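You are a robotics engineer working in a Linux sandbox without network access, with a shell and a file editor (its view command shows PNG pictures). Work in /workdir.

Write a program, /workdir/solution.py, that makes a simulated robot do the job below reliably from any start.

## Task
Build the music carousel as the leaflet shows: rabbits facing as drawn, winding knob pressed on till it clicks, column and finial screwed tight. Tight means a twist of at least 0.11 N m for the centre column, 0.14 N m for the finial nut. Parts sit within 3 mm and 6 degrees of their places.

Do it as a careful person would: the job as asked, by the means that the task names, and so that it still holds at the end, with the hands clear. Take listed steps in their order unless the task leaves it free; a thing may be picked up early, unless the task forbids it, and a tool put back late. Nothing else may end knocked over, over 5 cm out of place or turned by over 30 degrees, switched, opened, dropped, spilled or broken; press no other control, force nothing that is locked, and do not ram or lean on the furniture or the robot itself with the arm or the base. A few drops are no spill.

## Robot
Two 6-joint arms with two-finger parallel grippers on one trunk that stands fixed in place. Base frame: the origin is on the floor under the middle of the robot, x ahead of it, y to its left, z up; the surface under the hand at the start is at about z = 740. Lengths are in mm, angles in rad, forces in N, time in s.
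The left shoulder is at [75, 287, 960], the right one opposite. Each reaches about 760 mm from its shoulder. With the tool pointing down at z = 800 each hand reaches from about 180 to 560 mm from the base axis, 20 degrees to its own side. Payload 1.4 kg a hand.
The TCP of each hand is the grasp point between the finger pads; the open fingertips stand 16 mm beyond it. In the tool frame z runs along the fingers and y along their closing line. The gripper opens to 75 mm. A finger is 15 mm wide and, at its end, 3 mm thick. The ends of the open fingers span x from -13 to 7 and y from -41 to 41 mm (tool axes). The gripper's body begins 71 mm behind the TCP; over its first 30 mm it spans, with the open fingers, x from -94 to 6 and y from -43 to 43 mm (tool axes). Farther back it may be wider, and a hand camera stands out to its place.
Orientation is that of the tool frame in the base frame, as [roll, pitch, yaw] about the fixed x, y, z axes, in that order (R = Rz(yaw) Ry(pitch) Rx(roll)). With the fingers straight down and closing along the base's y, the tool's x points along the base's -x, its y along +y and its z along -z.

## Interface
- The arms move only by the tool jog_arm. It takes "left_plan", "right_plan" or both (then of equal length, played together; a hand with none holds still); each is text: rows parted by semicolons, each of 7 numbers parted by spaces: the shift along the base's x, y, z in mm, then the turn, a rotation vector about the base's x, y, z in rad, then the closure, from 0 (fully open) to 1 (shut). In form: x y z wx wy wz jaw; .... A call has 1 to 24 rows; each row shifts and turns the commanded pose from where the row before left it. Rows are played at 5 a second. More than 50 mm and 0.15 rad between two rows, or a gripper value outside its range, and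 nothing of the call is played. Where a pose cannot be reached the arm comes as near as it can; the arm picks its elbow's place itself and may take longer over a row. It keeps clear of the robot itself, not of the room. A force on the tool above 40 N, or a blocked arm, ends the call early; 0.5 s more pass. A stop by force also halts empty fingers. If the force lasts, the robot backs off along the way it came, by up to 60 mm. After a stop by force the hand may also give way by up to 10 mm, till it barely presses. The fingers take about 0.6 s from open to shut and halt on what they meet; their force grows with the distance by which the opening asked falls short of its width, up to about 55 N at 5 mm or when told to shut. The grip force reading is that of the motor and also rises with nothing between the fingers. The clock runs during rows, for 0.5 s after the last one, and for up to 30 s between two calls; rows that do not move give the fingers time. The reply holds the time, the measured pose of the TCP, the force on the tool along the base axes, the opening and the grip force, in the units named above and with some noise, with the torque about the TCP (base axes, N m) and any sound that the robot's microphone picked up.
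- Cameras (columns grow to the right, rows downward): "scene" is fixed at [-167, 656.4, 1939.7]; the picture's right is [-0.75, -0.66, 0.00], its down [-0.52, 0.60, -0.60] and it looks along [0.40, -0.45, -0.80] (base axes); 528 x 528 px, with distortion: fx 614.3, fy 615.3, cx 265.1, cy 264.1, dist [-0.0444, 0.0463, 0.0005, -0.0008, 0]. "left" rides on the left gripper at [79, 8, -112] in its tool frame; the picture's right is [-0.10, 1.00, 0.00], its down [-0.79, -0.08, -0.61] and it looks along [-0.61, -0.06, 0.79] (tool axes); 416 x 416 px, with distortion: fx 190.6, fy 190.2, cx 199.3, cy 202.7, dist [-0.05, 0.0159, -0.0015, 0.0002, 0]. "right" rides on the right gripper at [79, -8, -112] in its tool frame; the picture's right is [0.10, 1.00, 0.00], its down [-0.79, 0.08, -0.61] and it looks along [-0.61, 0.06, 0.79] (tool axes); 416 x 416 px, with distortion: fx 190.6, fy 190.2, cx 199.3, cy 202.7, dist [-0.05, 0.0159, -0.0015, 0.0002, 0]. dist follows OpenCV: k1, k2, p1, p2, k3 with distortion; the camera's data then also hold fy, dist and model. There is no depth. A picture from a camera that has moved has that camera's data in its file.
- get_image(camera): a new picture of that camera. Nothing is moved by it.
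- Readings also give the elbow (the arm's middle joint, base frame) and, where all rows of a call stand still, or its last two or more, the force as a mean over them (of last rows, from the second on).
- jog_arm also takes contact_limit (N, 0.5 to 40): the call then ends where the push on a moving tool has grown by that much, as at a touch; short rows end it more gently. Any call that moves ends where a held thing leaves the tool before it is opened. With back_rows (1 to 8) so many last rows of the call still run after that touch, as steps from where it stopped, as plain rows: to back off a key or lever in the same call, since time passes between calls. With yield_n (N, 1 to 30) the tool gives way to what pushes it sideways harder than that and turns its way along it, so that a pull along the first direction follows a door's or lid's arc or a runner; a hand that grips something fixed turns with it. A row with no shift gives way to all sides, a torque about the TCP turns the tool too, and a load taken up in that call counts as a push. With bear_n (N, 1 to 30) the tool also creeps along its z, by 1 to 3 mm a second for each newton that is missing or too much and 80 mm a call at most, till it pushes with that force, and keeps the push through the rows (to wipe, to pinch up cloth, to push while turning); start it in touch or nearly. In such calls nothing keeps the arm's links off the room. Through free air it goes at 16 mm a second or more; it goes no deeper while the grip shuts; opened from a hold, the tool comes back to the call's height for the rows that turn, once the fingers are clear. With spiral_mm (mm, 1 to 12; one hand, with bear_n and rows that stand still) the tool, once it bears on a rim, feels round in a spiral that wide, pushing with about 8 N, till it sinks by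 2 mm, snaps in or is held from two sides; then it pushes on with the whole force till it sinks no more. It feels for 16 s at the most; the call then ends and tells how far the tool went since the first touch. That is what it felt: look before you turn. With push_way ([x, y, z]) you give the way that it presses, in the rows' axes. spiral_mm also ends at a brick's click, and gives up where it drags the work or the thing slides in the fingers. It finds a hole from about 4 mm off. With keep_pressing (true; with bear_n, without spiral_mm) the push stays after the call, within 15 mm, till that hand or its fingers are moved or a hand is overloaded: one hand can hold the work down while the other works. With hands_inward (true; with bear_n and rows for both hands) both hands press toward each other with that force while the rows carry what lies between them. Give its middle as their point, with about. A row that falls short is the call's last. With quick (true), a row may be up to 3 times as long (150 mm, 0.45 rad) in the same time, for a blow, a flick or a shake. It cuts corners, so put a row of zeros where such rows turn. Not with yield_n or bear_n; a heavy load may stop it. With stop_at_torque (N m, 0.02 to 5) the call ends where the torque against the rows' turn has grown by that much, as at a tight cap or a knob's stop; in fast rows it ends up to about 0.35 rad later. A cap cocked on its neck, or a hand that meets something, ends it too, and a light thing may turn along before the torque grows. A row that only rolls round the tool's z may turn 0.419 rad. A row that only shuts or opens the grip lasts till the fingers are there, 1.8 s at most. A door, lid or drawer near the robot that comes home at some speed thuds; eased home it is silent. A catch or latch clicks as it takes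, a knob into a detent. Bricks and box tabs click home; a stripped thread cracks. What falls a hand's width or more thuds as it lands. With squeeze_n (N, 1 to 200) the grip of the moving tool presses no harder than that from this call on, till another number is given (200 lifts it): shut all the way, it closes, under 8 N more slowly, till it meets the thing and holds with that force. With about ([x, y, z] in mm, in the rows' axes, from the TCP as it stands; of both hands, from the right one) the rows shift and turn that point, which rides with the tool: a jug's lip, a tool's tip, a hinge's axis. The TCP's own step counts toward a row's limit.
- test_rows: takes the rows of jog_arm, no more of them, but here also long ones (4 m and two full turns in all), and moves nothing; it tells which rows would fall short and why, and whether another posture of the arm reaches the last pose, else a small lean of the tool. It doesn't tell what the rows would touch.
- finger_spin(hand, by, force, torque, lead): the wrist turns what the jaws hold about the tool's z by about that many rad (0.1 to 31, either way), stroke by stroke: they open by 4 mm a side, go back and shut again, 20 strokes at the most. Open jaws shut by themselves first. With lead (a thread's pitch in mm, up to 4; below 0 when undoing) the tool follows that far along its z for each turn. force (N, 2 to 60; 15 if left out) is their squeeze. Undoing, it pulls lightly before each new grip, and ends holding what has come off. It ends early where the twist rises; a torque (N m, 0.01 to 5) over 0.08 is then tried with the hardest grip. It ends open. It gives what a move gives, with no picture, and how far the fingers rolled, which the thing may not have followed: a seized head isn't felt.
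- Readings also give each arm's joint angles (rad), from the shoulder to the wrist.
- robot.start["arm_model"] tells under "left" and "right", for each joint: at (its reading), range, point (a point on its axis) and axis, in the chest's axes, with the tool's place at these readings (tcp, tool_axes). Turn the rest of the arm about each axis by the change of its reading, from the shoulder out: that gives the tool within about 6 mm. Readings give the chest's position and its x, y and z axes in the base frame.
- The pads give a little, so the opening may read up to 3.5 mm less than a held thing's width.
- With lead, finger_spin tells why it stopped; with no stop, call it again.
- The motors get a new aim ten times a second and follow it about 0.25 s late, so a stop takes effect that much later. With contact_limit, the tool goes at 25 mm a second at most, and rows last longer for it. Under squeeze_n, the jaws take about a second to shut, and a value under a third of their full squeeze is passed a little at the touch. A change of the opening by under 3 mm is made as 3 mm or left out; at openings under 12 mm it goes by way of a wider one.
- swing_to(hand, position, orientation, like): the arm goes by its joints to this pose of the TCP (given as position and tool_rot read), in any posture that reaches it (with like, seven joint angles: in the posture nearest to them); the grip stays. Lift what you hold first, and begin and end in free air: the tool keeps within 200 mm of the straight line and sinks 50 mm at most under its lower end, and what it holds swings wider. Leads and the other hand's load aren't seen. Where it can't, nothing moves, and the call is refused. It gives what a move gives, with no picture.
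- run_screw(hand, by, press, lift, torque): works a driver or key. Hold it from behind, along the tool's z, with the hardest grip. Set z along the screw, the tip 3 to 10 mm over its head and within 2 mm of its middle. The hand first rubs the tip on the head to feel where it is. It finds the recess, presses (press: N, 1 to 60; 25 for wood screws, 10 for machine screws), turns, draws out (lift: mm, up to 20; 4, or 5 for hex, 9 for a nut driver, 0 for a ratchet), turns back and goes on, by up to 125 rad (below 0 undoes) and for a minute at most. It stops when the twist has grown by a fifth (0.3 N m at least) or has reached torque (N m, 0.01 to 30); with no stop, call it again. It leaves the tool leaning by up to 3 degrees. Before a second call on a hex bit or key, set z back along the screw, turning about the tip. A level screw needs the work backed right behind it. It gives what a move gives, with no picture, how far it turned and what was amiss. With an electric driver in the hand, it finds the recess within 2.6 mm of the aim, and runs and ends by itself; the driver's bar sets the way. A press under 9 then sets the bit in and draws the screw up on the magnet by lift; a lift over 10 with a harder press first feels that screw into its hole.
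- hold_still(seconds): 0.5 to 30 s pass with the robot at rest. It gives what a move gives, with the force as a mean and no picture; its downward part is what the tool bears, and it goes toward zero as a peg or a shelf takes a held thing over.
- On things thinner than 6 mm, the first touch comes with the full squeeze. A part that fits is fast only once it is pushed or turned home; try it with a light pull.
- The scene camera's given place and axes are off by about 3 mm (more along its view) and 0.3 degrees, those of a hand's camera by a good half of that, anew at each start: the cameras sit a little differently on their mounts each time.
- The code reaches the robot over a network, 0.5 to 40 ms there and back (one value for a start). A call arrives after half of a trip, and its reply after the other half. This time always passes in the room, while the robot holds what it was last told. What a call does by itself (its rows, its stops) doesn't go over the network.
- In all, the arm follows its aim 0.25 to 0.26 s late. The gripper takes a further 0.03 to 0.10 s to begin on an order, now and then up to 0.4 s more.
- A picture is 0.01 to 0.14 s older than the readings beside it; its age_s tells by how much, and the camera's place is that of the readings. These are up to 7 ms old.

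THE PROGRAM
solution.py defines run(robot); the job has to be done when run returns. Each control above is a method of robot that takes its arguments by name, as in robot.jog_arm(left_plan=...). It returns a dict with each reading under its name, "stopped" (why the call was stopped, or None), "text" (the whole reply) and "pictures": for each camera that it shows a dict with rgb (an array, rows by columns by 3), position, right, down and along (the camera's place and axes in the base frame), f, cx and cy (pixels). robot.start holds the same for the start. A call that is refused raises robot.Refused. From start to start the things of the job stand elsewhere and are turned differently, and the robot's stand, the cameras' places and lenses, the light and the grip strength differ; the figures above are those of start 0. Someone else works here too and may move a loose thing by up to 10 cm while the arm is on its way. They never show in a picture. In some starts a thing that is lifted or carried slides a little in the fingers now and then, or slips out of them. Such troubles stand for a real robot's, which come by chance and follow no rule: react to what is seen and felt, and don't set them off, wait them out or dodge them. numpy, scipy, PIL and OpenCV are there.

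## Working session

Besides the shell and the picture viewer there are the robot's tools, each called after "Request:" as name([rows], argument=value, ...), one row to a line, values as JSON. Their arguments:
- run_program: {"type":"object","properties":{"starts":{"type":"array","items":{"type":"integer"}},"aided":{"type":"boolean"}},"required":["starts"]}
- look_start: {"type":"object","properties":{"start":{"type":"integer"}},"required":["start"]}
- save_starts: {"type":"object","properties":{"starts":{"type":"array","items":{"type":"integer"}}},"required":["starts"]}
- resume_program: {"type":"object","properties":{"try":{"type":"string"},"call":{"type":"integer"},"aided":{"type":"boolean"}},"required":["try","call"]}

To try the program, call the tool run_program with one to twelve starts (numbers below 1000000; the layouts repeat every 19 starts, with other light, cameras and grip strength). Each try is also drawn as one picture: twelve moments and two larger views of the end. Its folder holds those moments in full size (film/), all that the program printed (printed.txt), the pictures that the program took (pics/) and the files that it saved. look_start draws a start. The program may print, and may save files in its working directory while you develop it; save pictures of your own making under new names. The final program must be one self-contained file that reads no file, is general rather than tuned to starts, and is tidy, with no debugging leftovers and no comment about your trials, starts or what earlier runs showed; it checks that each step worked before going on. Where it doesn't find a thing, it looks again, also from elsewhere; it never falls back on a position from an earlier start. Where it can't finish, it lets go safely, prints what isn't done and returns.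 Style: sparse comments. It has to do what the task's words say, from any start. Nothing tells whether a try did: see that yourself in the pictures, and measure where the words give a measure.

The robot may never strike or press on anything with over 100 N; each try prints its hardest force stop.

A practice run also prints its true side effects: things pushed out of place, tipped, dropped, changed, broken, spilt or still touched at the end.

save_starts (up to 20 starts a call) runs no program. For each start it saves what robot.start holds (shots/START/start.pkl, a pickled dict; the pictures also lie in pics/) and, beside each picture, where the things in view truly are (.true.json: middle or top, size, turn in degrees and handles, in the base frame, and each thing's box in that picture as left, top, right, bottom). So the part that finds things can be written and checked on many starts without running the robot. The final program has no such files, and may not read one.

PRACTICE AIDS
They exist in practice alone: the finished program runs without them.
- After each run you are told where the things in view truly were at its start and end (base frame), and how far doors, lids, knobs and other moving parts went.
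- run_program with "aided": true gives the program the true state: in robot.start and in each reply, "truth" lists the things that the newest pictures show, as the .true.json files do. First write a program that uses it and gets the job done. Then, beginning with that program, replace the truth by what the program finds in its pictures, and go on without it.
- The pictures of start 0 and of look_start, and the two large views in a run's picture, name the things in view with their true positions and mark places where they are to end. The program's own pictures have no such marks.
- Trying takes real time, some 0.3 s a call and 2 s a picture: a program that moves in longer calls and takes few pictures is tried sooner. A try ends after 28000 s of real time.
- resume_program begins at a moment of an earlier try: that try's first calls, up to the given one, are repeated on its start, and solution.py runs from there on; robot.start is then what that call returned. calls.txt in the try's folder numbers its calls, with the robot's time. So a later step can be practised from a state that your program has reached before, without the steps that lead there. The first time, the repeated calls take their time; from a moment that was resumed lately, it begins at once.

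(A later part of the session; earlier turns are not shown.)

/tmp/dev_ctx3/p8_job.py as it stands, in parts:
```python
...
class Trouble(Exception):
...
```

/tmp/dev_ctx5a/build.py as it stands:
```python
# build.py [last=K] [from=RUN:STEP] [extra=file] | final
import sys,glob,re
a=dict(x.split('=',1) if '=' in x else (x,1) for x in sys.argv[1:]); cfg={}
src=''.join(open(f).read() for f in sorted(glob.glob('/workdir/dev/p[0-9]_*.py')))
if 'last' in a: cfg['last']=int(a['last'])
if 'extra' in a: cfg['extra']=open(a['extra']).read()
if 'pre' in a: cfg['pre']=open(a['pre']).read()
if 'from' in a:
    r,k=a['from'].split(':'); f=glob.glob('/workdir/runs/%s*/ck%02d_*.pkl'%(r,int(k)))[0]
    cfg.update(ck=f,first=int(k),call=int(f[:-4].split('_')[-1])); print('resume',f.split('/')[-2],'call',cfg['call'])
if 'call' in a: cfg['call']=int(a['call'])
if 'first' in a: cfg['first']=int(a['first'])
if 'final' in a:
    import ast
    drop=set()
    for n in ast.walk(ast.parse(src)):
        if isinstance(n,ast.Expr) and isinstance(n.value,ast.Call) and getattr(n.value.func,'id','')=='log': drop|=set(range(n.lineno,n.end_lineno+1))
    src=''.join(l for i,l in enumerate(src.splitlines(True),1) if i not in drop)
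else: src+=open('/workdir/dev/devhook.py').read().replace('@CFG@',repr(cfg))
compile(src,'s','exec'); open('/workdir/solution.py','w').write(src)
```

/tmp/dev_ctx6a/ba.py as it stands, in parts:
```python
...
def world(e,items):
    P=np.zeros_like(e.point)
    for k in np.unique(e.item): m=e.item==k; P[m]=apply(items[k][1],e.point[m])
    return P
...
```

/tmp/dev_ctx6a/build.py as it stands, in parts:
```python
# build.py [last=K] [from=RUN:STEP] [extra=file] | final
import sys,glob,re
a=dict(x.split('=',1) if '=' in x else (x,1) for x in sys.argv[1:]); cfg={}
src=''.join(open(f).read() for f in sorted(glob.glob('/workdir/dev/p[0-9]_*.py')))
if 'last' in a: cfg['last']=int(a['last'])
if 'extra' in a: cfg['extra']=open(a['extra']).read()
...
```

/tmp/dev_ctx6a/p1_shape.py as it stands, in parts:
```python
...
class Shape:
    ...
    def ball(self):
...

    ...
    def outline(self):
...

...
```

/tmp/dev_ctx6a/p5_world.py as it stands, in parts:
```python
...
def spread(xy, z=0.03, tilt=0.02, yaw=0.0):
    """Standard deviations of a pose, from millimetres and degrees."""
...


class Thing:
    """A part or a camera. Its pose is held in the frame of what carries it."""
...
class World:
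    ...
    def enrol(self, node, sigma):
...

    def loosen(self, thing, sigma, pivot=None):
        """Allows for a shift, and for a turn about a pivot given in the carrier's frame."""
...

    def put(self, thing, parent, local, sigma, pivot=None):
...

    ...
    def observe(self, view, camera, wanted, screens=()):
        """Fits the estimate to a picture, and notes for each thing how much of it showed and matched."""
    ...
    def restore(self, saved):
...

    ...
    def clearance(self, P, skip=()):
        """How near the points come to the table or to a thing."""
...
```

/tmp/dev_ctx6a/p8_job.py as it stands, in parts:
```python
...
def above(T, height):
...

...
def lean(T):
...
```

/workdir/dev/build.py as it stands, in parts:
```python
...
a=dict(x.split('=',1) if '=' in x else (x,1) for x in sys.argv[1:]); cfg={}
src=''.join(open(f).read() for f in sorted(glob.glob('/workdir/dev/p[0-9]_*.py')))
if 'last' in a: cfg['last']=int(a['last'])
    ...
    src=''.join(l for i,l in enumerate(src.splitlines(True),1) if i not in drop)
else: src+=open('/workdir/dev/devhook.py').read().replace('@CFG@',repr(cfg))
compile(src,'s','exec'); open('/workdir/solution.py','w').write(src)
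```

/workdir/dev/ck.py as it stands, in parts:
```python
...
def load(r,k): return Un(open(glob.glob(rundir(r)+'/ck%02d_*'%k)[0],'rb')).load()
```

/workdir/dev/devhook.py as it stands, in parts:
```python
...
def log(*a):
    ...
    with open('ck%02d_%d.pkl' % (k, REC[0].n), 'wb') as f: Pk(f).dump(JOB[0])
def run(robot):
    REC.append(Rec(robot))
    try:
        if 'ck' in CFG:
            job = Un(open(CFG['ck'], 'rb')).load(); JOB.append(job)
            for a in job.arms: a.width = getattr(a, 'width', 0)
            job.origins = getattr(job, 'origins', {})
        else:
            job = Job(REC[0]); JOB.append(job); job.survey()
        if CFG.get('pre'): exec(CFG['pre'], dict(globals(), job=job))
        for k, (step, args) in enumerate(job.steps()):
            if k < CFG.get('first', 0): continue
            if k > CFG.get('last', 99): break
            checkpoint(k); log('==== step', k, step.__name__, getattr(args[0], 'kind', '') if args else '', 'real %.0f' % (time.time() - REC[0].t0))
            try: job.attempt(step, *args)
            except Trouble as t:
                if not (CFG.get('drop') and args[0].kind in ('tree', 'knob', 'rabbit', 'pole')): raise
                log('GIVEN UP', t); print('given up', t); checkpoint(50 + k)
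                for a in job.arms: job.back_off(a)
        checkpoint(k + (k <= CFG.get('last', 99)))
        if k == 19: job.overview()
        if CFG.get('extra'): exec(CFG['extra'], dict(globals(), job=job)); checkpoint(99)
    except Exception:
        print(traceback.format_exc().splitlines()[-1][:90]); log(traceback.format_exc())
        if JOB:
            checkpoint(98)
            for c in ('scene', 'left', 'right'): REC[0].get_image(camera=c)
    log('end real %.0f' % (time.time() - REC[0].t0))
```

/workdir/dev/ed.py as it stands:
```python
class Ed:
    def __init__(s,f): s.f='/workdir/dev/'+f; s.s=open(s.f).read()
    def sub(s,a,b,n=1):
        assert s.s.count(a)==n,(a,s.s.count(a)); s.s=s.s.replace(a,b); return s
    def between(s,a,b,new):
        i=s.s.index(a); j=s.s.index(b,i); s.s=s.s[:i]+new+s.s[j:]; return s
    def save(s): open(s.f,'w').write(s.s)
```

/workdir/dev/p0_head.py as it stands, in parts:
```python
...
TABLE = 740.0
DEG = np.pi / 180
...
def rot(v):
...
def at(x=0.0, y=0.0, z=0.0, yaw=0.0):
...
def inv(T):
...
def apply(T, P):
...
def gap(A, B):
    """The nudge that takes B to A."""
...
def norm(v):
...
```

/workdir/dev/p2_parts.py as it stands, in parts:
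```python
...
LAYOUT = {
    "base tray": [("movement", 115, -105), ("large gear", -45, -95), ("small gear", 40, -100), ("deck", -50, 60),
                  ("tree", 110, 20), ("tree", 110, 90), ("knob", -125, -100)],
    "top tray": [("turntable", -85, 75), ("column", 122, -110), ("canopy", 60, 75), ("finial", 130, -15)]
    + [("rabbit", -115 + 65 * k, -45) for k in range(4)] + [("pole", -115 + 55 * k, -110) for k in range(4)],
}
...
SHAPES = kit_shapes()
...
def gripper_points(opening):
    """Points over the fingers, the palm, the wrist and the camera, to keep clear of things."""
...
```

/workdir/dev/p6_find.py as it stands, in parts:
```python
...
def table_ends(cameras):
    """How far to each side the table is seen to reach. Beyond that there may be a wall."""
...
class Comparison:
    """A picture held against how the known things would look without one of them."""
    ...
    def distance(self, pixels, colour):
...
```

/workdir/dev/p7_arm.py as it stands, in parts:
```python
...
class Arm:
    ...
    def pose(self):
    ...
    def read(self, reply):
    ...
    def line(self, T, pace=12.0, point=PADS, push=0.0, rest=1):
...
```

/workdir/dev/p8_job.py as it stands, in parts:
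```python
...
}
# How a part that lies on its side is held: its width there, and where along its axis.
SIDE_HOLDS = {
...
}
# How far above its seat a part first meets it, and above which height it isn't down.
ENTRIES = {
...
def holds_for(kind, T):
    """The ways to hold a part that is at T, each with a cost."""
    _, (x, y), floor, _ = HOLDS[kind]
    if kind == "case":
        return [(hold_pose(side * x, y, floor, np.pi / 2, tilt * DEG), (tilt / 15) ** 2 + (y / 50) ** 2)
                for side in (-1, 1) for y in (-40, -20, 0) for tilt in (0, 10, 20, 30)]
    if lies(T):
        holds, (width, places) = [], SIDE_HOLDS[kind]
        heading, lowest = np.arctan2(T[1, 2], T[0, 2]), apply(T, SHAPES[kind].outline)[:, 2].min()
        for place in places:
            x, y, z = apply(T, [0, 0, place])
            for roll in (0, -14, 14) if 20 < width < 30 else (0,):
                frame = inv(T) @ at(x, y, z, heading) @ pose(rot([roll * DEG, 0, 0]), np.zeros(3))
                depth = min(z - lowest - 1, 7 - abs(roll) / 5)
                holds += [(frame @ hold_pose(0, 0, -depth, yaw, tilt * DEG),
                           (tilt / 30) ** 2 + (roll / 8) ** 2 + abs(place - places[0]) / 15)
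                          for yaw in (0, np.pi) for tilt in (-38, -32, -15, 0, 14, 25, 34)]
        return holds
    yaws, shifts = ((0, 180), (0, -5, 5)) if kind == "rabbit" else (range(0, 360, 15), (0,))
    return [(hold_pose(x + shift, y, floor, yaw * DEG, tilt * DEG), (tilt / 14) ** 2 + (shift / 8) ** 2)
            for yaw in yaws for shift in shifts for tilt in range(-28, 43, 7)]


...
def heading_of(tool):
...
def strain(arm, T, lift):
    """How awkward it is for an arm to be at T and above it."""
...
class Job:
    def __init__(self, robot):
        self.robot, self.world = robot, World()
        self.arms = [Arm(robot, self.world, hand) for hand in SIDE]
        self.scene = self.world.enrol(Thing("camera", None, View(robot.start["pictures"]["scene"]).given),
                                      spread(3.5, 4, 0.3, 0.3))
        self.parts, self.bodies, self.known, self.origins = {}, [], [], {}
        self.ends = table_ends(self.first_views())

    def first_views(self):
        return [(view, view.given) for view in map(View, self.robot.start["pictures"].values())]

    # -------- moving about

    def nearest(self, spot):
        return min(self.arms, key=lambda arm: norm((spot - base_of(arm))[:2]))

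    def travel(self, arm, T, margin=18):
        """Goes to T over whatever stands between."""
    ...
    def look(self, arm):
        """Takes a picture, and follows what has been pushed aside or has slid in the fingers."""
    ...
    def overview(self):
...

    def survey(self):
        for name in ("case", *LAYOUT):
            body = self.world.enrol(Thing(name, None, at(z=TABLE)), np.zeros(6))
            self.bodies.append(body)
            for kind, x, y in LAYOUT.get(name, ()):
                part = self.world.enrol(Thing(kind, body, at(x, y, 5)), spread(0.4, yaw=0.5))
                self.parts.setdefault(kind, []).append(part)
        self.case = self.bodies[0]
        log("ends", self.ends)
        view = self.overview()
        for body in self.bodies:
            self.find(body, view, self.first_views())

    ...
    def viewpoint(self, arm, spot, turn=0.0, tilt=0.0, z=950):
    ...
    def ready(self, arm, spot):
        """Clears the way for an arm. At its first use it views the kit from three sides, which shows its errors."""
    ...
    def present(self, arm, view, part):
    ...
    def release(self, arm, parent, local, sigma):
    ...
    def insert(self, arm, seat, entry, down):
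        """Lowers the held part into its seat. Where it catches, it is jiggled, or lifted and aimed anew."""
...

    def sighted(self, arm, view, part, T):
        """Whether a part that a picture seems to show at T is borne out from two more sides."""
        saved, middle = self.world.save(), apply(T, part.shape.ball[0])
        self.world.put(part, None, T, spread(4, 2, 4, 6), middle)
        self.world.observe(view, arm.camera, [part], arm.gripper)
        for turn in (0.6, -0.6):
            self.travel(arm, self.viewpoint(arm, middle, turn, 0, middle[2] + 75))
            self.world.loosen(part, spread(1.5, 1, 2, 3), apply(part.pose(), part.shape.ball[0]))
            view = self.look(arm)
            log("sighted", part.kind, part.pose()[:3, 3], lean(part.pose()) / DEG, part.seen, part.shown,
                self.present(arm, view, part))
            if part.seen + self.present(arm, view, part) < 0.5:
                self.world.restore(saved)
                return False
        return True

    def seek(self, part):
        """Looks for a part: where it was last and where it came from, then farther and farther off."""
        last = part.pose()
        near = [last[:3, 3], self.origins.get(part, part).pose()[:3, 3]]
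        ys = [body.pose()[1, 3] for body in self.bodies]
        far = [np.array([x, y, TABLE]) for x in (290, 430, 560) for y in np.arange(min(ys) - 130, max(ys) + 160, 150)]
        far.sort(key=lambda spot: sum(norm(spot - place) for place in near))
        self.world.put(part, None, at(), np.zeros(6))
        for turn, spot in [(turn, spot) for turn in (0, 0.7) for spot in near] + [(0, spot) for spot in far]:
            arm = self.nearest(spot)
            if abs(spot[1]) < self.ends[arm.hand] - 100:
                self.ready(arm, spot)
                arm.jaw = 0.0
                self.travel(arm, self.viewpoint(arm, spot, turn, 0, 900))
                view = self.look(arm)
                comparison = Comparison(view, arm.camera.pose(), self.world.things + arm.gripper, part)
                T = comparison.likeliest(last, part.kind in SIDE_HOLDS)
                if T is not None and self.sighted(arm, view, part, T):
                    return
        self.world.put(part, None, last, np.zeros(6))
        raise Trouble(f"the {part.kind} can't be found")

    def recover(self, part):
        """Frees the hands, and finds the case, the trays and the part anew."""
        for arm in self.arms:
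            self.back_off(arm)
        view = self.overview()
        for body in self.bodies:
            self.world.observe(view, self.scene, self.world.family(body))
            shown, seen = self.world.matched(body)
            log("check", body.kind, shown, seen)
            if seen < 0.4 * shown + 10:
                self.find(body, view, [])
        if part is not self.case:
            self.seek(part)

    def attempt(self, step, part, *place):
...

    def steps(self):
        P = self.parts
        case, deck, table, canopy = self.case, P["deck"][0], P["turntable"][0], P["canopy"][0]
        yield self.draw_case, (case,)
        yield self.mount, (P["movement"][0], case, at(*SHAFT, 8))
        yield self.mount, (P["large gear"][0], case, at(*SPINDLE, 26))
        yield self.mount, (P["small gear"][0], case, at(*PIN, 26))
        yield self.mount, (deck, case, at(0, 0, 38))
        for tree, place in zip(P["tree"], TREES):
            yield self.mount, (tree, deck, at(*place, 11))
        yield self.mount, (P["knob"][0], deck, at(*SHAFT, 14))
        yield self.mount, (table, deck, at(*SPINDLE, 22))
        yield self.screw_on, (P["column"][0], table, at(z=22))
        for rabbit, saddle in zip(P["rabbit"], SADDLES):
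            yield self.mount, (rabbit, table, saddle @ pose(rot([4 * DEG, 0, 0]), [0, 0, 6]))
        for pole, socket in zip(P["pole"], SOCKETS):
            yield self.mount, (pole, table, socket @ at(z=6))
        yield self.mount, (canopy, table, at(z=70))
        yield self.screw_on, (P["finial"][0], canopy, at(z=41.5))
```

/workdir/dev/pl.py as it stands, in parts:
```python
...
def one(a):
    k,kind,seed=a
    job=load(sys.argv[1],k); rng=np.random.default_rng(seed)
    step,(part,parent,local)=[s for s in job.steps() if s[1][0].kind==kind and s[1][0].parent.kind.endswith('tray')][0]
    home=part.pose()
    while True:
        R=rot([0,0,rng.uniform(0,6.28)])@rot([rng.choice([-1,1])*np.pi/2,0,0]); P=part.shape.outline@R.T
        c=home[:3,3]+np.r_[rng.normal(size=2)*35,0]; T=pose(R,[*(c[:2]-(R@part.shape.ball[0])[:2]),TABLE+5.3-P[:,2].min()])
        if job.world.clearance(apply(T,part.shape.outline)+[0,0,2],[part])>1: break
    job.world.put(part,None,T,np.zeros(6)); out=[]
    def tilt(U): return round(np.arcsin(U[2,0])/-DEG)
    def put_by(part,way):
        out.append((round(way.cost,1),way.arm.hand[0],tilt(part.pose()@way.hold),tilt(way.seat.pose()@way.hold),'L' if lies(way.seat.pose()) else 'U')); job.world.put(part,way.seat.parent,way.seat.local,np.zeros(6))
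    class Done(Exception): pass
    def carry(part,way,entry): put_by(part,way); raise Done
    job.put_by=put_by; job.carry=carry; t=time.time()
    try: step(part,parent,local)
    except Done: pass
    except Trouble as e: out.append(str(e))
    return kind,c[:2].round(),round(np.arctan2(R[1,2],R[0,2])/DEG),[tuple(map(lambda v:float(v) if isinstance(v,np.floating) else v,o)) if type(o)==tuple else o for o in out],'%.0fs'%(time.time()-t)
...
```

```bash
cd /workdir && cp -r dev /tmp/dev_ctx7a && cat > /tmp/e1.py <<'EOF'
import sys; sys.path.insert(0,'/workdir/dev')
from ed import Ed
e=Ed('p8_job.py')
e.between('# How a part that lies on its side is held','# How far above its seat','''# How a part that lies on its side is held: its width there, how far off its axis, and where along it.
SIDE_HOLDS = {
    "movement": (6, 0, (45, 36)), "tree": (22.6, 0, (27, 22, 32)), "knob": (22.2, 0, (9,)), "rabbit": (8.5, 6, (43,)),
    "column": (21.8, 0, (58, 66, 44, 28, 10)), "pole": (7.2, 0, (54, 61, 44, 33, 20, 8)), "finial": (20.6, 0, (6,)),
}
''')
e.sub('holds, (width, places) = [], SIDE_HOLDS[kind]','holds, (width, aside, places) = [], SIDE_HOLDS[kind]')
e.sub('x, y, z = apply(T, [0, 0, place])','x, y, z = apply(T, [aside, 0, place])')
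e.sub('''                          for yaw in (0, np.pi) for tilt in (-38, -32, -15, 0, 14, 25, 34)]
        return holds
''','''                          for yaw in (0, np.pi) for tilt in (-38, -32, -15, 0, 14, 25, 34)]
        fingers = gripper_points(width + 4)
        return [(hold, cost) for hold, cost in holds if SHAPES[kind].distance(apply(hold, fingers)).min() > 0]
''')
e.between('    def sighted(self','    def recover(self','''    def sighted(self, arm, view, part, T):
        """Whether a part that a picture seems to show at T is borne out from two more sides."""
        saved, middle, scores = self.world.save(), apply(T, part.shape.ball[0]), []
        self.world.put(part, None, T, spread(4, 2, 4, 6), middle)
        self.world.observe(view, arm.camera, [part], arm.gripper)
        for turn in (0.6, -0.6, 0.25, -1.0):
            self.travel(arm, self.viewpoint(arm, middle, turn, 0, middle[2] + 75))
            self.world.loosen(part, spread(1.5, 1, 2, 3), apply(part.pose(), part.shape.ball[0]))
            view = self.look(arm)
            log("sighted", part.kind, part.pose()[:3, 3], lean(part.pose()) / DEG, part.seen, part.shown,
                self.present(arm, view, part))
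            if part.shown > 8:
                scores.append(min(part.seen, 0.7) + self.present(arm, view, part))
            if scores and (scores[-1] < 0.5 or len(scores) == 2):
                break
        if len(scores) == 2 and min(scores) > 0.5 and sum(scores) > 1.3:
            return True
        self.world.restore(saved)
        return False

    def seek(self, part):
        """Looks for a part: where it was last and where it came from, then farther and farther off."""
        places = [part.pose(), self.origins.get(part, part).pose()]
        ys = [body.pose()[1, 3] for body in self.bodies]
        left, right = max(ys) + 190, min(ys) - 190
        near = [T[:3, 3] for T in places]
        far = [np.array([x, y, TABLE]) for x in (290, 430, 560) for y in np.arange(right + 60, left - 30, 150)]
        far.sort(key=lambda spot: sum(norm(spot - place) for place in near))
        self.world.put(part, None, at(), np.zeros(6))
        refuted = []
        for turn, spot in [(turn, spot) for turn in (0, 0.7) for spot in near] + [(0, spot) for spot in far]:
            arm = self.nearest(spot)
            for _ in range(3 if abs(spot[1]) < self.ends[arm.hand] - 100 else 0):
                self.ready(arm, spot)
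                arm.jaw = 0.0
                self.travel(arm, self.viewpoint(arm, spot, turn, 0, 900))
                view = self.look(arm)
                comparison = Comparison(view, arm.camera.pose(), self.world.things + arm.gripper, part)
                guesses = [T for _, T in comparison.guesses(places, part.kind in SIDE_HOLDS) if right < T[1, 3] < left
                           and all(norm(gap(T, U)[:3]) > 12 or abs(lean(T) - lean(U)) > 0.5 for U in refuted)]
                log("guesses", [(T[:3, 3].round(), round(lean(T) / DEG)) for T in guesses])
                if not guesses:
                    break
                if self.sighted(arm, view, part, guesses[0]):
                    return
                refuted.append(guesses[0])
        self.world.put(part, None, places[0], np.zeros(6))
        raise Trouble(f"the {part.kind} can't be found")

''')
e.save()
open('/workdir/dev/p9_run.py','w').write('''

def run(robot):
    job = Job(robot)
    steps = list(job.steps())
    try:
        job.survey()
        while steps:
            job.attempt(*steps[0])
            steps.pop(0)
        job.overview()
        print("The carousel is built.")
    except (Trouble, robot.Refused) as trouble:
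        print(f"Stopped, as {trouble}. Not done: {', '.join(part.kind for _, part, *_ in steps)}.")
        job.withdraw()
''')
e=Ed('p8_job.py')
e.between('    def steps(self):','        yield self.mount, (P["movement"]','''    def withdraw(self):
        """Puts back what a hand holds, or else lets go of it where it is, and takes the hands away."""
        for arm in self.arms:
            for move in (self.back_off, self.let_go, self.park):
                try:
                    move(arm)
                except (Trouble, self.robot.Refused) as trouble:
                    print(f"While the hands were being freed, {trouble}.")

    def let_go(self, arm):
        if arm.held:
            room = self.world.clearance(apply(arm.held.pose(), arm.held.shape.outline), [arm.held])
            arm.line(above(arm.pose(), -max(room - 3, 0)), 4)
            self.release(arm, None, arm.held.pose(), np.zeros(6))
            arm.line(above(arm.pose(), 50), 9)

    def steps(self):
        P = self.parts
        case, deck, table, canopy = self.case, P["deck"][0], P["turntable"][0], P["canopy"][0]
        yield self.draw_case, (case,)
''')
import re
i=e.s.index('    def steps(self):')
e.s=e.s[:i]+re.sub(r'yield (self\.\w+), \((.*?),?\)\n',r'yield \1, \2\n',e.s[i:])
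e.sub('''        self.ends = table_ends(self.first_views())
''','''        self.ends = table_ends(self.first_views())
        for name in ("case", *LAYOUT):
            body = self.world.enrol(Thing(name, None, at(z=TABLE)), np.zeros(6))
            self.bodies.append(body)
            for kind, x, y in LAYOUT.get(name, ()):
                part = self.world.enrol(Thing(kind, body, at(x, y, 5)), spread(0.4, yaw=0.5))
                self.parts.setdefault(kind, []).append(part)
        self.case = self.bodies[0]
''')
e.between('    def survey(self):','        log("ends"','    def survey(self):\n')
e.save()
e=Ed('devhook.py')
e.sub("for k, (step, args) in enumerate(job.steps()):","for k, (step, *args) in enumerate(job.steps()):").save()
e=Ed('pl.py')
e.sub("step,(part,parent,local)=[s for s in job.steps() if s[1][0].kind==kind and s[1][0].parent.kind.endswith('tray')][0]","step,part,parent,local=[s for s in job.steps() if s[1].kind==kind and s[1].parent.kind.endswith('tray')][0]").save()
EOF
python /tmp/e1.py && tail -22 dev/p8_job.py && cat dev/ck.py && python dev/build.py from=027_start2:10 drop=rabbit,pole last=17 && time python dev/pl.py 025_start10 6 rabbit pole
```

```text
            self.release(arm, None, arm.held.pose(), np.zeros(6))
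            arm.line(above(arm.pose(), 50), 9)

    def steps(self):
        P = self.parts
        case, deck, table, canopy = self.case, P["deck"][0], P["turntable"][0], P["canopy"][0]
        yield self.draw_case, case
        yield self.mount, P["movement"][0], case, at(*SHAFT, 8)
        yield self.mount, P["large gear"][0], case, at(*SPINDLE, 26)
        yield self.mount, P["small gear"][0], case, at(*PIN, 26)
        yield self.mount, deck, case, at(0, 0, 38)
        for tree, place in zip(P["tree"], TREES):
            yield self.mount, tree, deck, at(*place, 11)
        yield self.mount, P["knob"][0], deck, at(*SHAFT, 14)
        yield self.mount, table, deck, at(*SPINDLE, 22)
        yield self.screw_on, P["column"][0], table, at(z=22)
        for rabbit, saddle in zip(P["rabbit"], SADDLES):
            yield self.mount, rabbit, table, saddle @ pose(rot([4 * DEG, 0, 0]), [0, 0, 6])
        for pole, socket in zip(P["pole"], SOCKETS):
            yield self.mount, pole, table, socket @ at(z=6)
        yield self.mount, canopy, table, at(z=70)
        yield self.screw_on, P["finial"][0], canopy, at(z=41.5)
__name__='x'
exec(open('/workdir/dev/show.py').read())
def log(*a): pass
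class Un(pickle.Unpickler):
    def persistent_load(s, p): return None if p == 'rec' else SHAPES[p[6:]] if p.startswith('shape:') else globals()[p]
def load(r,k): return Un(open(glob.glob(rundir(r)+'/ck%02d_*'%k)[0],'rb')).load()
resume 027_start2 call 680
rabbit [ 421. -213.] 172 ['there is no way to carry the rabbit'] 2s
rabbit [ 501. -286.] -169 ['there is no way to carry the rabbit'] 2s
rabbit [ 506. -202.] -54 [(15.5, 'r', 0, 0, 'L'), (12.3, 'r', 34, -56, 'U'), (5.1, 'r', 28, 28, 'U')] 2s
rabbit [ 582. -183.] -33 ['there is no way to carry the rabbit'] 1s
rabbit [ 435. -214.] 154 [(8.1, 'l', 34, -56, 'U'), (7.1, 'l', 0, 0, 'U'), (5.5, 'l', 28, 28, 'U')] 2s
rabbit [ 523. -181.] 106 [(16.3, 'r', 34, -56, 'U'), (5.1, 'r', 28, 28, 'U')] 2s
pole [ 423. -186.] 139 [(7.2, 'r', 0, 0, 'L'), (3.5, 'r', -32, 58, 'U'), (0.3, 'r', 7, 7, 'U')] 7s
pole [ 412. -235.] 94 [(12.2, 'r', -32, 58, 'U'), (0.3, 'r', 7, 7, 'U')] 1s
pole [ 386. -275.] -176 [(9.0, 'r', -15, -15, 'L'), (4.1, 'r', -32, 58, 'U'), (0.3, 'r', 7, 7, 'U')] 6s
pole [ 415. -210.] 121 [(9.8, 'r', 0, 0, 'L'), (5.7, 'r', -32, 58, 'U'), (0.3, 'r', 7, 7, 'U')] 8s
pole [ 458. -167.] -111 [(16.1, 'r', 34, 34, 'L'), (3.1, 'l', -32, 58, 'U'), (0.3, 'r', 7, 7, 'U')] 2s
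pole [ 404. -209.] -71 [(6.2, 'r', 0, 0, 'L'), (3.5, 'r', -32, 58, 'U'), (0.3, 'r', 7, 7, 'U')] 6s
real	0m41.586s
user	0m40.957s
sys	0m0.176s
```

```bash
cd /workdir && cat > /tmp/t1.py <<'EOF'
exec(open('/workdir/dev/ck.py').read())
T=pose(rot([np.pi/2,0,0]),[400,0,750])
for place in (41,43,45,47):
    SIDE_HOLDS['rabbit']=(8.5,6,(place,))
    print(place,[(round(np.arcsin((T@h)[2,0])/-DEG),round(heading_of(T@h)/DEG)) for h,c in holds_for('rabbit',T)])
for k in SIDE_HOLDS: print(k,len(holds_for(k,T)), len(SIDE_HOLDS[k][2])*14*(3 if 20<SIDE_HOLDS[k][0]<30 else 1))
EOF
python /tmp/t1.py; ls runs/027_start2 runs/027_start2/pics | head -40; grep -n "rabbit" runs/027_start2/log.txt | head -60 | cut -c1-170
```

```text
41 [(14, 90), (25, 90), (34, 90)]
43 [(0, -90), (14, -90), (0, 90), (14, 90), (25, 90), (34, 90)]
45 [(-38, -90), (-32, -90), (-15, -90), (0, -90), (14, -90), (25, -90), (34, -90), (0, 90), (14, 90), (25, 90), (34, 90)]
47 [(-38, -90), (-32, -90), (-15, -90), (0, -90), (14, -90), (25, -90), (34, -90), (0, 90), (14, 90), (25, 90), (34, 90)]
movement 20 28
tree 126 126
knob 42 42
rabbit 11 14
column 210 210
pole 84 84
finial 42 42
runs/027_start2:
calls.pkl
calls.txt
ck08_421.pkl
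ck09_497.pkl
ck10_680.pkl
ck11_865.pkl
ck12_915.pkl
ck13_987.pkl
ck14_1061.pkl
ck15_1352.pkl
ck16_1600.pkl
ck17_1856.pkl
ck18_2106.pkl
ck19_2156.pkl
ck20_2348.pkl
ck60_864.pkl
ck63_1061.pkl
ck64_1352.pkl
ck65_1600.pkl
ck66_1856.pkl
ck67_2106.pkl
film
film.png
log.txt
obs.pkl
pics
printed.txt
solution.py

runs/027_start2/pics:
1000_right.json
1000_right.png
1002_right.json
1002_right.png
1004_right.json
1004_right.png
1006_right.json
1006_right.png
1008_right.json
168:[680 1147s] ==== step 10 mount rabbit real 698
169:[680 1147s] way rabbit 3.59 right [-14.    0.4   1.    1.2   1.1   0.2  -1.1] [-13.7   1.    0.8   1.3   1.2   0.2  -0.5]
170:[683 1157s] seen rabbit 0.87 81.04 0.69
178:[692 1169s] DROPPING rabbit row 5 of 24 [ 487.09 -189.56  764.95]
181:[694 1174s] TROUBLE the rabbit has slipped out
186:[703 1193s] sighted rabbit [ 546.6  -345.93  760.09] 6.46 0.13 40.31 -0.4
188:[707 1201s] sighted rabbit [ 546.49 -346.23  759.71] 4.95 0.06 35.49 -0.45
190:[711 1209s] sighted rabbit [ 549.34 -347.56  759.77] 3.19 0.09 46.73 -0.5
192:[715 1216s] sighted rabbit [ 549.14 -347.6   759.54] 2.33 0.11 41.86 -0.51
194:[719 1224s] sighted rabbit [ 530.6  -339.73  758.93] 0.19 0.07 75.97 -0.43
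196:[723 1232s] sighted rabbit [ 534.26 -339.76  758.  ] 0.03 0.05 76.58 -0.49
198:[727 1240s] sighted rabbit [ 538.1  -348.2   760.21] 2.54 0.04 45.21 -0.62
200:[731 1248s] sighted rabbit [ 348.67 -257.56  745.35] 90.0 0.01 109.55 -0.41
202:[735 1256s] sighted rabbit [ 425.43 -247.    750.08] 0.22 0.0 63.87 -0.23
204:[743 1280s] sighted rabbit [ 389.56 -176.53  769.89] 90.08 0.0 0.0 0.0
206:[749 1296s] sighted rabbit [ 455.64 -358.21  745.09] 1.89 0.0 60.16 -0.38
208:[753 1305s] sighted rabbit [ 431.79 -346.54  745.86] 1.65 0.2 34.29 0.37
209:[755 1310s] sighted rabbit [ 431.8  -346.53  745.86] 1.66 0.0 72.37 -0.62
211:[759 1317s] sighted rabbit [ 451.74 -624.7   740.  ] 0.0 0.0 32.55 -0.89
213:[765 1332s] sighted rabbit [ 447.28 -302.58  768.22] 90.81 0.0 0.0 0.0
215:[771 1348s] sighted rabbit [ 521.11 -438.14  748.67] 0.0 0.06 35.26 -0.13
217:[776 1362s] sighted rabbit [ 551.08 -270.89  757.63] 0.61 0.0 0.0 0.0
219:[780 1374s] sighted rabbit [ 518.24 -345.22  763.4 ] 90.0 0.0 0.0 0.0
221:[784 1383s] sighted rabbit [ 435.51 -339.52  745.12] 0.0 0.0 0.0 0.0
223:[788 1395s] sighted rabbit [486.76 619.54 740.  ] 0.14 0.03 43.44 0.55
224:[790 1400s] sighted rabbit [486.76 619.54 740.  ] 0.18 0.04 13.54 0.34
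226:[794 1407s] sighted rabbit [356.43 223.51 739.68] 6.78 0.31 125.64 -0.38
228:[798 1415s] sighted rabbit [487.43 650.27 742.75] 4.7 0.38 36.07 0.34
229:[800 1420s] sighted rabbit [487.76 648.37 744.21] 4.48 0.24 19.15 0.37
230:[800 1420s] way rabbit 11.92 left [28.2  0.6  1.2  0.7  1.  -0.4 -0.9] [28.2 -0.2  0.5  2.1  0.7 -0.5 -1.6]
231:[802 1426s] seen rabbit 0.01 98.53 0.31
232:[802 1426s]   stays rabbit 0.78 43.73 125.04 [-16.41  -0.01   1.38  -0.49   2.78   0.98]
242:[812 1440s] TROUBLE the rabbit isn't between the fingers
247:[820 1454s] sighted rabbit [474.89 632.53 738.89] 3.5 0.21 66.4 0.59
248:[822 1459s] sighted rabbit [474.53 632.1  738.53] 3.39 0.23 17.96 0.36
249:[822 1459s] way rabbit 3.83 left [20.5  0.6  1.   1.1  0.8 -0.3 -1. ] [20.8 -0.9  0.4  1.8  0.6  0.2  0.7]
250:[824 1464s] seen rabbit 0.28 152.69 0.28
251:[824 1464s]   stays rabbit 42.15 40.93 144.56 [-0.18  0.48  0.05 -0.2   0.14  0.09]
255:[828 1470s] TROUBLE the rabbit isn't between the fingers
260:[836 1484s] sighted rabbit [469.62 643.47 742.49] 9.45 0.37 88.18 0.55
261:[838 1489s] sighted rabbit [469.58 643.25 742.69] 9.36 0.26 22.95 0.41
262:[838 1489s] way rabbit 3.95 left [16.7  0.7  1.   1.1  0.8 -0.2 -1.2] [20.8 -0.9  0.4  1.8  0.6  0.2  0.7]
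263:[840 1495s] seen rabbit 0.02 135.09 -0.32
264:[840 1495s]   stays rabbit 3.19 14.13 98.01 [  6.21 -11.5   -0.35  -0.45   0.71 -22.33]
265:[840 1495s] TROUBLE the rabbit isn't where it was
270:[847 1509s] sighted rabbit [465.34 653.92 743.59] 7.1 0.32 76.52 0.33
271:[849 1513s] sighted rabbit [465.32 653.93 743.61] 7.1 0.05 22.97 0.15
273:[854 1526s] sighted rabbit [ 541.6  -343.3   760.45] 4.34 0.07 46.02 -0.43
275:[859 1537s] sighted rabbit [482.71 602.63 740.  ] 0.23 0.07 50.39 0.5
276:[861 1541s] sighted rabbit [482.71 602.63 740.  ] 0.18 0.05 14.62 0.61
277:[861 1541s] way rabbit 5.28 left [20.8  0.6  1.2  0.8  1.1 -0.4 -1.4] [20.8 -0.9  0.4  1.8  0.6  0.2  0.7]
278:[864 1548s] seen rabbit 0.34 158.17 0.38
279:[864 1548s]   stays rabbit 53.83 54.16 160.63 [ 1.63 -5.24  0.19 -0.48 -0.18 -0.09]
280:[864 1548s] TROUBLE the rabbit is out of reach
281:[864 1548s] GIVEN UP the rabbit is out of reach
282:[865 1550s] ==== step 11 mount rabbit real 1661
283:[865 1550s] way rabbit 3.14 right [-14.   -0.1   0.8   1.5   0.8  -0.2   1.5] [-14.1   0.5   0.8   1.3   1.2  -0.2   0.6]
284:[868 1560s] seen rabbit 0.96 86.01 0.97
289:[873 1566s] DROPPING rabbit row 3 of 5 [ 482.61 -254.02  745.13]
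290:[876 1574s] TROUBLE the rabbit has slipped out
```

```bash
cd /workdir && sed -i 's/"rabbit": (8.5, 6, (43,)),/"rabbit": (8.5, 6, (43, 45)),/' dev/p8_job.py && python dev/pl.py 025_start10 6 rabbit && python dev/build.py from=027_start2:10 drop=rabbit,pole last=16 && awk 'length>120' solution.py | head -3 | cut -c1-60
```

```text
rabbit [ 421. -213.] 172 ['there is no way to carry the rabbit'] 3s
rabbit [ 501. -286.] -169 ['there is no way to carry the rabbit'] 2s
rabbit [ 506. -202.] -54 [(4.6, 'r', 0, 0, 'L'), (2.8, 'r', -32, 58, 'U'), (3.2, 'r', -14, -14, 'U')] 5s
rabbit [ 582. -183.] -33 [(12.5, 'r', 25, 25, 'L'), (4.1, 'r', -32, 58, 'U'), (3.2, 'r', -14, -14, 'U')] 4s
rabbit [ 435. -214.] 154 [(8.1, 'l', 34, -56, 'U'), (7.1, 'l', 0, 0, 'U'), (5.5, 'l', 28, 28, 'U')] 2s
rabbit [ 523. -181.] 106 [(9.7, 'r', -32, 58, 'U'), (7.5, 'r', 28, 28, 'U')] 1s
resume 027_start2 call 680
        log("  moved" if better else "  stays", body.kind, b
    "movement": (6, 0, (45, 36)), "tree": (22.6, 0, (27, 22,
        log("way", part.kind, way.cost, arm.hand, *[np.r_[np
```

```bash
cd /workdir && cat > /tmp/t2.py <<'EOF'
exec(open('/workdir/dev/ck.py').read())
for seed in (0,1):
    job=load('025_start10',11); rng=np.random.default_rng(seed)
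    step,part,parent,local=[s for s in job.steps() if s[1].kind=='rabbit' and s[1].parent.kind.endswith('tray')][0]
    home=part.pose()
    while True:
        R=rot([0,0,rng.uniform(0,6.28)])@rot([rng.choice([-1,1])*np.pi/2,0,0]); P=part.shape.outline@R.T
        c=home[:3,3]+np.r_[rng.normal(size=2)*35,0]; T=pose(R,[*(c[:2]-(R@part.shape.ball[0])[:2]),TABLE+5.3-P[:,2].min()])
        if job.world.clearance(apply(T,part.shape.outline)+[0,0,2],[part])>1: break
    job.world.put(part,None,T,np.zeros(6))
    print(apply(inv(job.bodies[2].pose())@T,[[0,0,0],[6,0,44]]))
    for h,c in holds_for('rabbit',T):
        print(round(np.arcsin((T@h)[2,0])/-DEG),round(heading_of(T@h)/DEG),'%.1f'%c,[round(strain(a,T@h,25),1) for a in job.arms],round(job.world.clearance(apply(above(T@h,3),gripper_points(17.5)),[part]),1))
EOF
python /tmp/t2.py
```

```text
[[ -91.03  -66.77   10.58]
 [ -90.51 -111.17   10.55]]
0 172 0.0 [inf, inf] -2.8
14 172 0.2 [inf, inf] -2.3
0 -8 0.0 [inf, np.float64(0.0)] -2.9
14 -8 0.2 [inf, np.float64(0.1)] -2.7
25 -8 0.7 [inf, np.float64(0.1)] -2.3
34 -8 1.3 [inf, np.float64(0.1)] -2.1
-38 172 1.7 [inf, inf] 4.2
-32 172 1.3 [inf, inf] 4.2
-15 172 0.4 [inf, inf] -1.6
0 172 0.1 [inf, inf] -2.1
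14 172 0.4 [inf, inf] -2.7
25 172 0.8 [inf, inf] -2.2
34 172 1.4 [inf, inf] -1.6
0 -8 0.1 [inf, np.float64(0.0)] -2.6
14 -8 0.4 [inf, np.float64(0.1)] -2.3
25 -8 0.8 [inf, np.float64(0.1)] -3.1
34 -8 1.4 [inf, np.float64(0.1)] -2.4
[[-25.73  13.02  10.65]
 [-22.98 -31.3   10.62]]
0 -169 0.0 [inf, inf] -2.4
14 -169 0.2 [inf, inf] -2.2
0 11 0.0 [inf, np.float64(0.0)] -1.2
14 11 0.2 [inf, np.float64(0.0)] -1.8
25 11 0.7 [inf, np.float64(0.0)] -2.1
34 11 1.3 [inf, np.float64(0.0)] -2.6
-38 -169 1.7 [inf, inf] -2.5
-32 -169 1.3 [inf, inf] -1.9
-15 -169 0.4 [inf, inf] -1.9
0 -169 0.1 [inf, inf] -2.6
14 -169 0.4 [inf, inf] -1.8
25 -169 0.8 [inf, inf] -1.4
34 -169 1.4 [inf, inf] -0.8
0 11 0.1 [inf, np.float64(0.0)] -2.6
14 11 0.4 [inf, np.float64(0.0)] -2.1
25 11 0.8 [inf, np.float64(0.0)] -1.8
34 11 1.4 [inf, np.float64(0.0)] -2.8
```

Request:
resume_program(try="027_start2", call=680, aided=true)

```text
start 2: the program ran to its end; ended at 2255 s after 618 calls; force stops 0; side effects: none; picture: runs/028_start2/film.png
truly, at the start (base frame, mm): music box case middle [530.0, 33.0, 785.0], turned -91.0 degrees; clockwork movement middle [356.0, 254.0, 773.0], turned -103.0 degrees; small gear middle [378.0, 326.0, 752.0], turned -103.0 degrees; large gear middle [402.0, 408.0, 752.0], turned -103.0 degrees; carousel deck middle [554.0, 377.0, 756.0], turned -103.0 degrees; carousel turntable middle [596.0, -237.0, 754.0], turned -92.0 degrees; little tree middle [479.0, 231.0, 769.0], turned -103.0 degrees; little tree middle [547.0, 215.0, 769.0], turned -103.0 degrees; wooden rabbit middle [477.0, -203.0, 768.0], turned -92.0 degrees; brass pole middle [412.0, -201.0, 779.0], turned -92.0 degrees; wooden rabbit middle [475.0, -268.0, 768.0],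 turned -92.0 degrees; brass pole middle [410.0, -256.0, 779.0], turned -92.0 degrees; wooden rabbit middle [473.0, -333.0, 768.0], turned -92.0 degrees; brass pole middle [409.0, -311.0, 779.0], turned -92.0 degrees; wooden rabbit middle [471.0, -398.0, 768.0], turned -92.0 degrees; brass pole middle [407.0, -366.0, 779.0], turned -92.0 degrees
truly, at the end (base frame, mm): music box case middle [354.0, -15.0, 785.0], turned -95.0 degrees; carousel deck middle [354.0, -15.0, 789.0], turned -95.0 degrees; carousel turntable middle [352.0, -35.0, 809.0], turned -97.0 degrees; little tree middle [379.0, 57.0, 813.0], turned -46.0 degrees; little tree middle [413.0, 34.0, 814.0], turned -130.0 degrees; wooden rabbit middle [495.0, -197.0, 755.0], turned -77.0 degrees; brass pole middle [381.0, -72.0, 840.0], turned -86.0 degrees; wooden rabbit middle [347.0, -70.0, 829.0], turned -7.0 degrees; brass pole middle [496.0, -87.0, 744.0], turned -57.0 degrees; wooden rabbit middle [388.0, -40.0, 829.0], turned 83.0 degrees; brass pole middle [322.0, 3.0, 840.0], turned -142.0 degrees; wooden rabbit middle [486.0, -400.0, 756.0], turned -88.0 degrees; brass pole middle [408.0, -367.0, 779.0], turned -92.0 degrees; striped canopy middle [593.0, -382.0, 762.0], turned -92.0 degrees; winding knob middle [331.0, 46.0, 803.0], turned -173.0 degrees; centre column middle [352.0, -34.0, 867.0], turned -18.0 degrees
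given up the rabbit isn't between the fingers
given up the rabbit isn't between the fingers
given up there is no way to carry the pole
```

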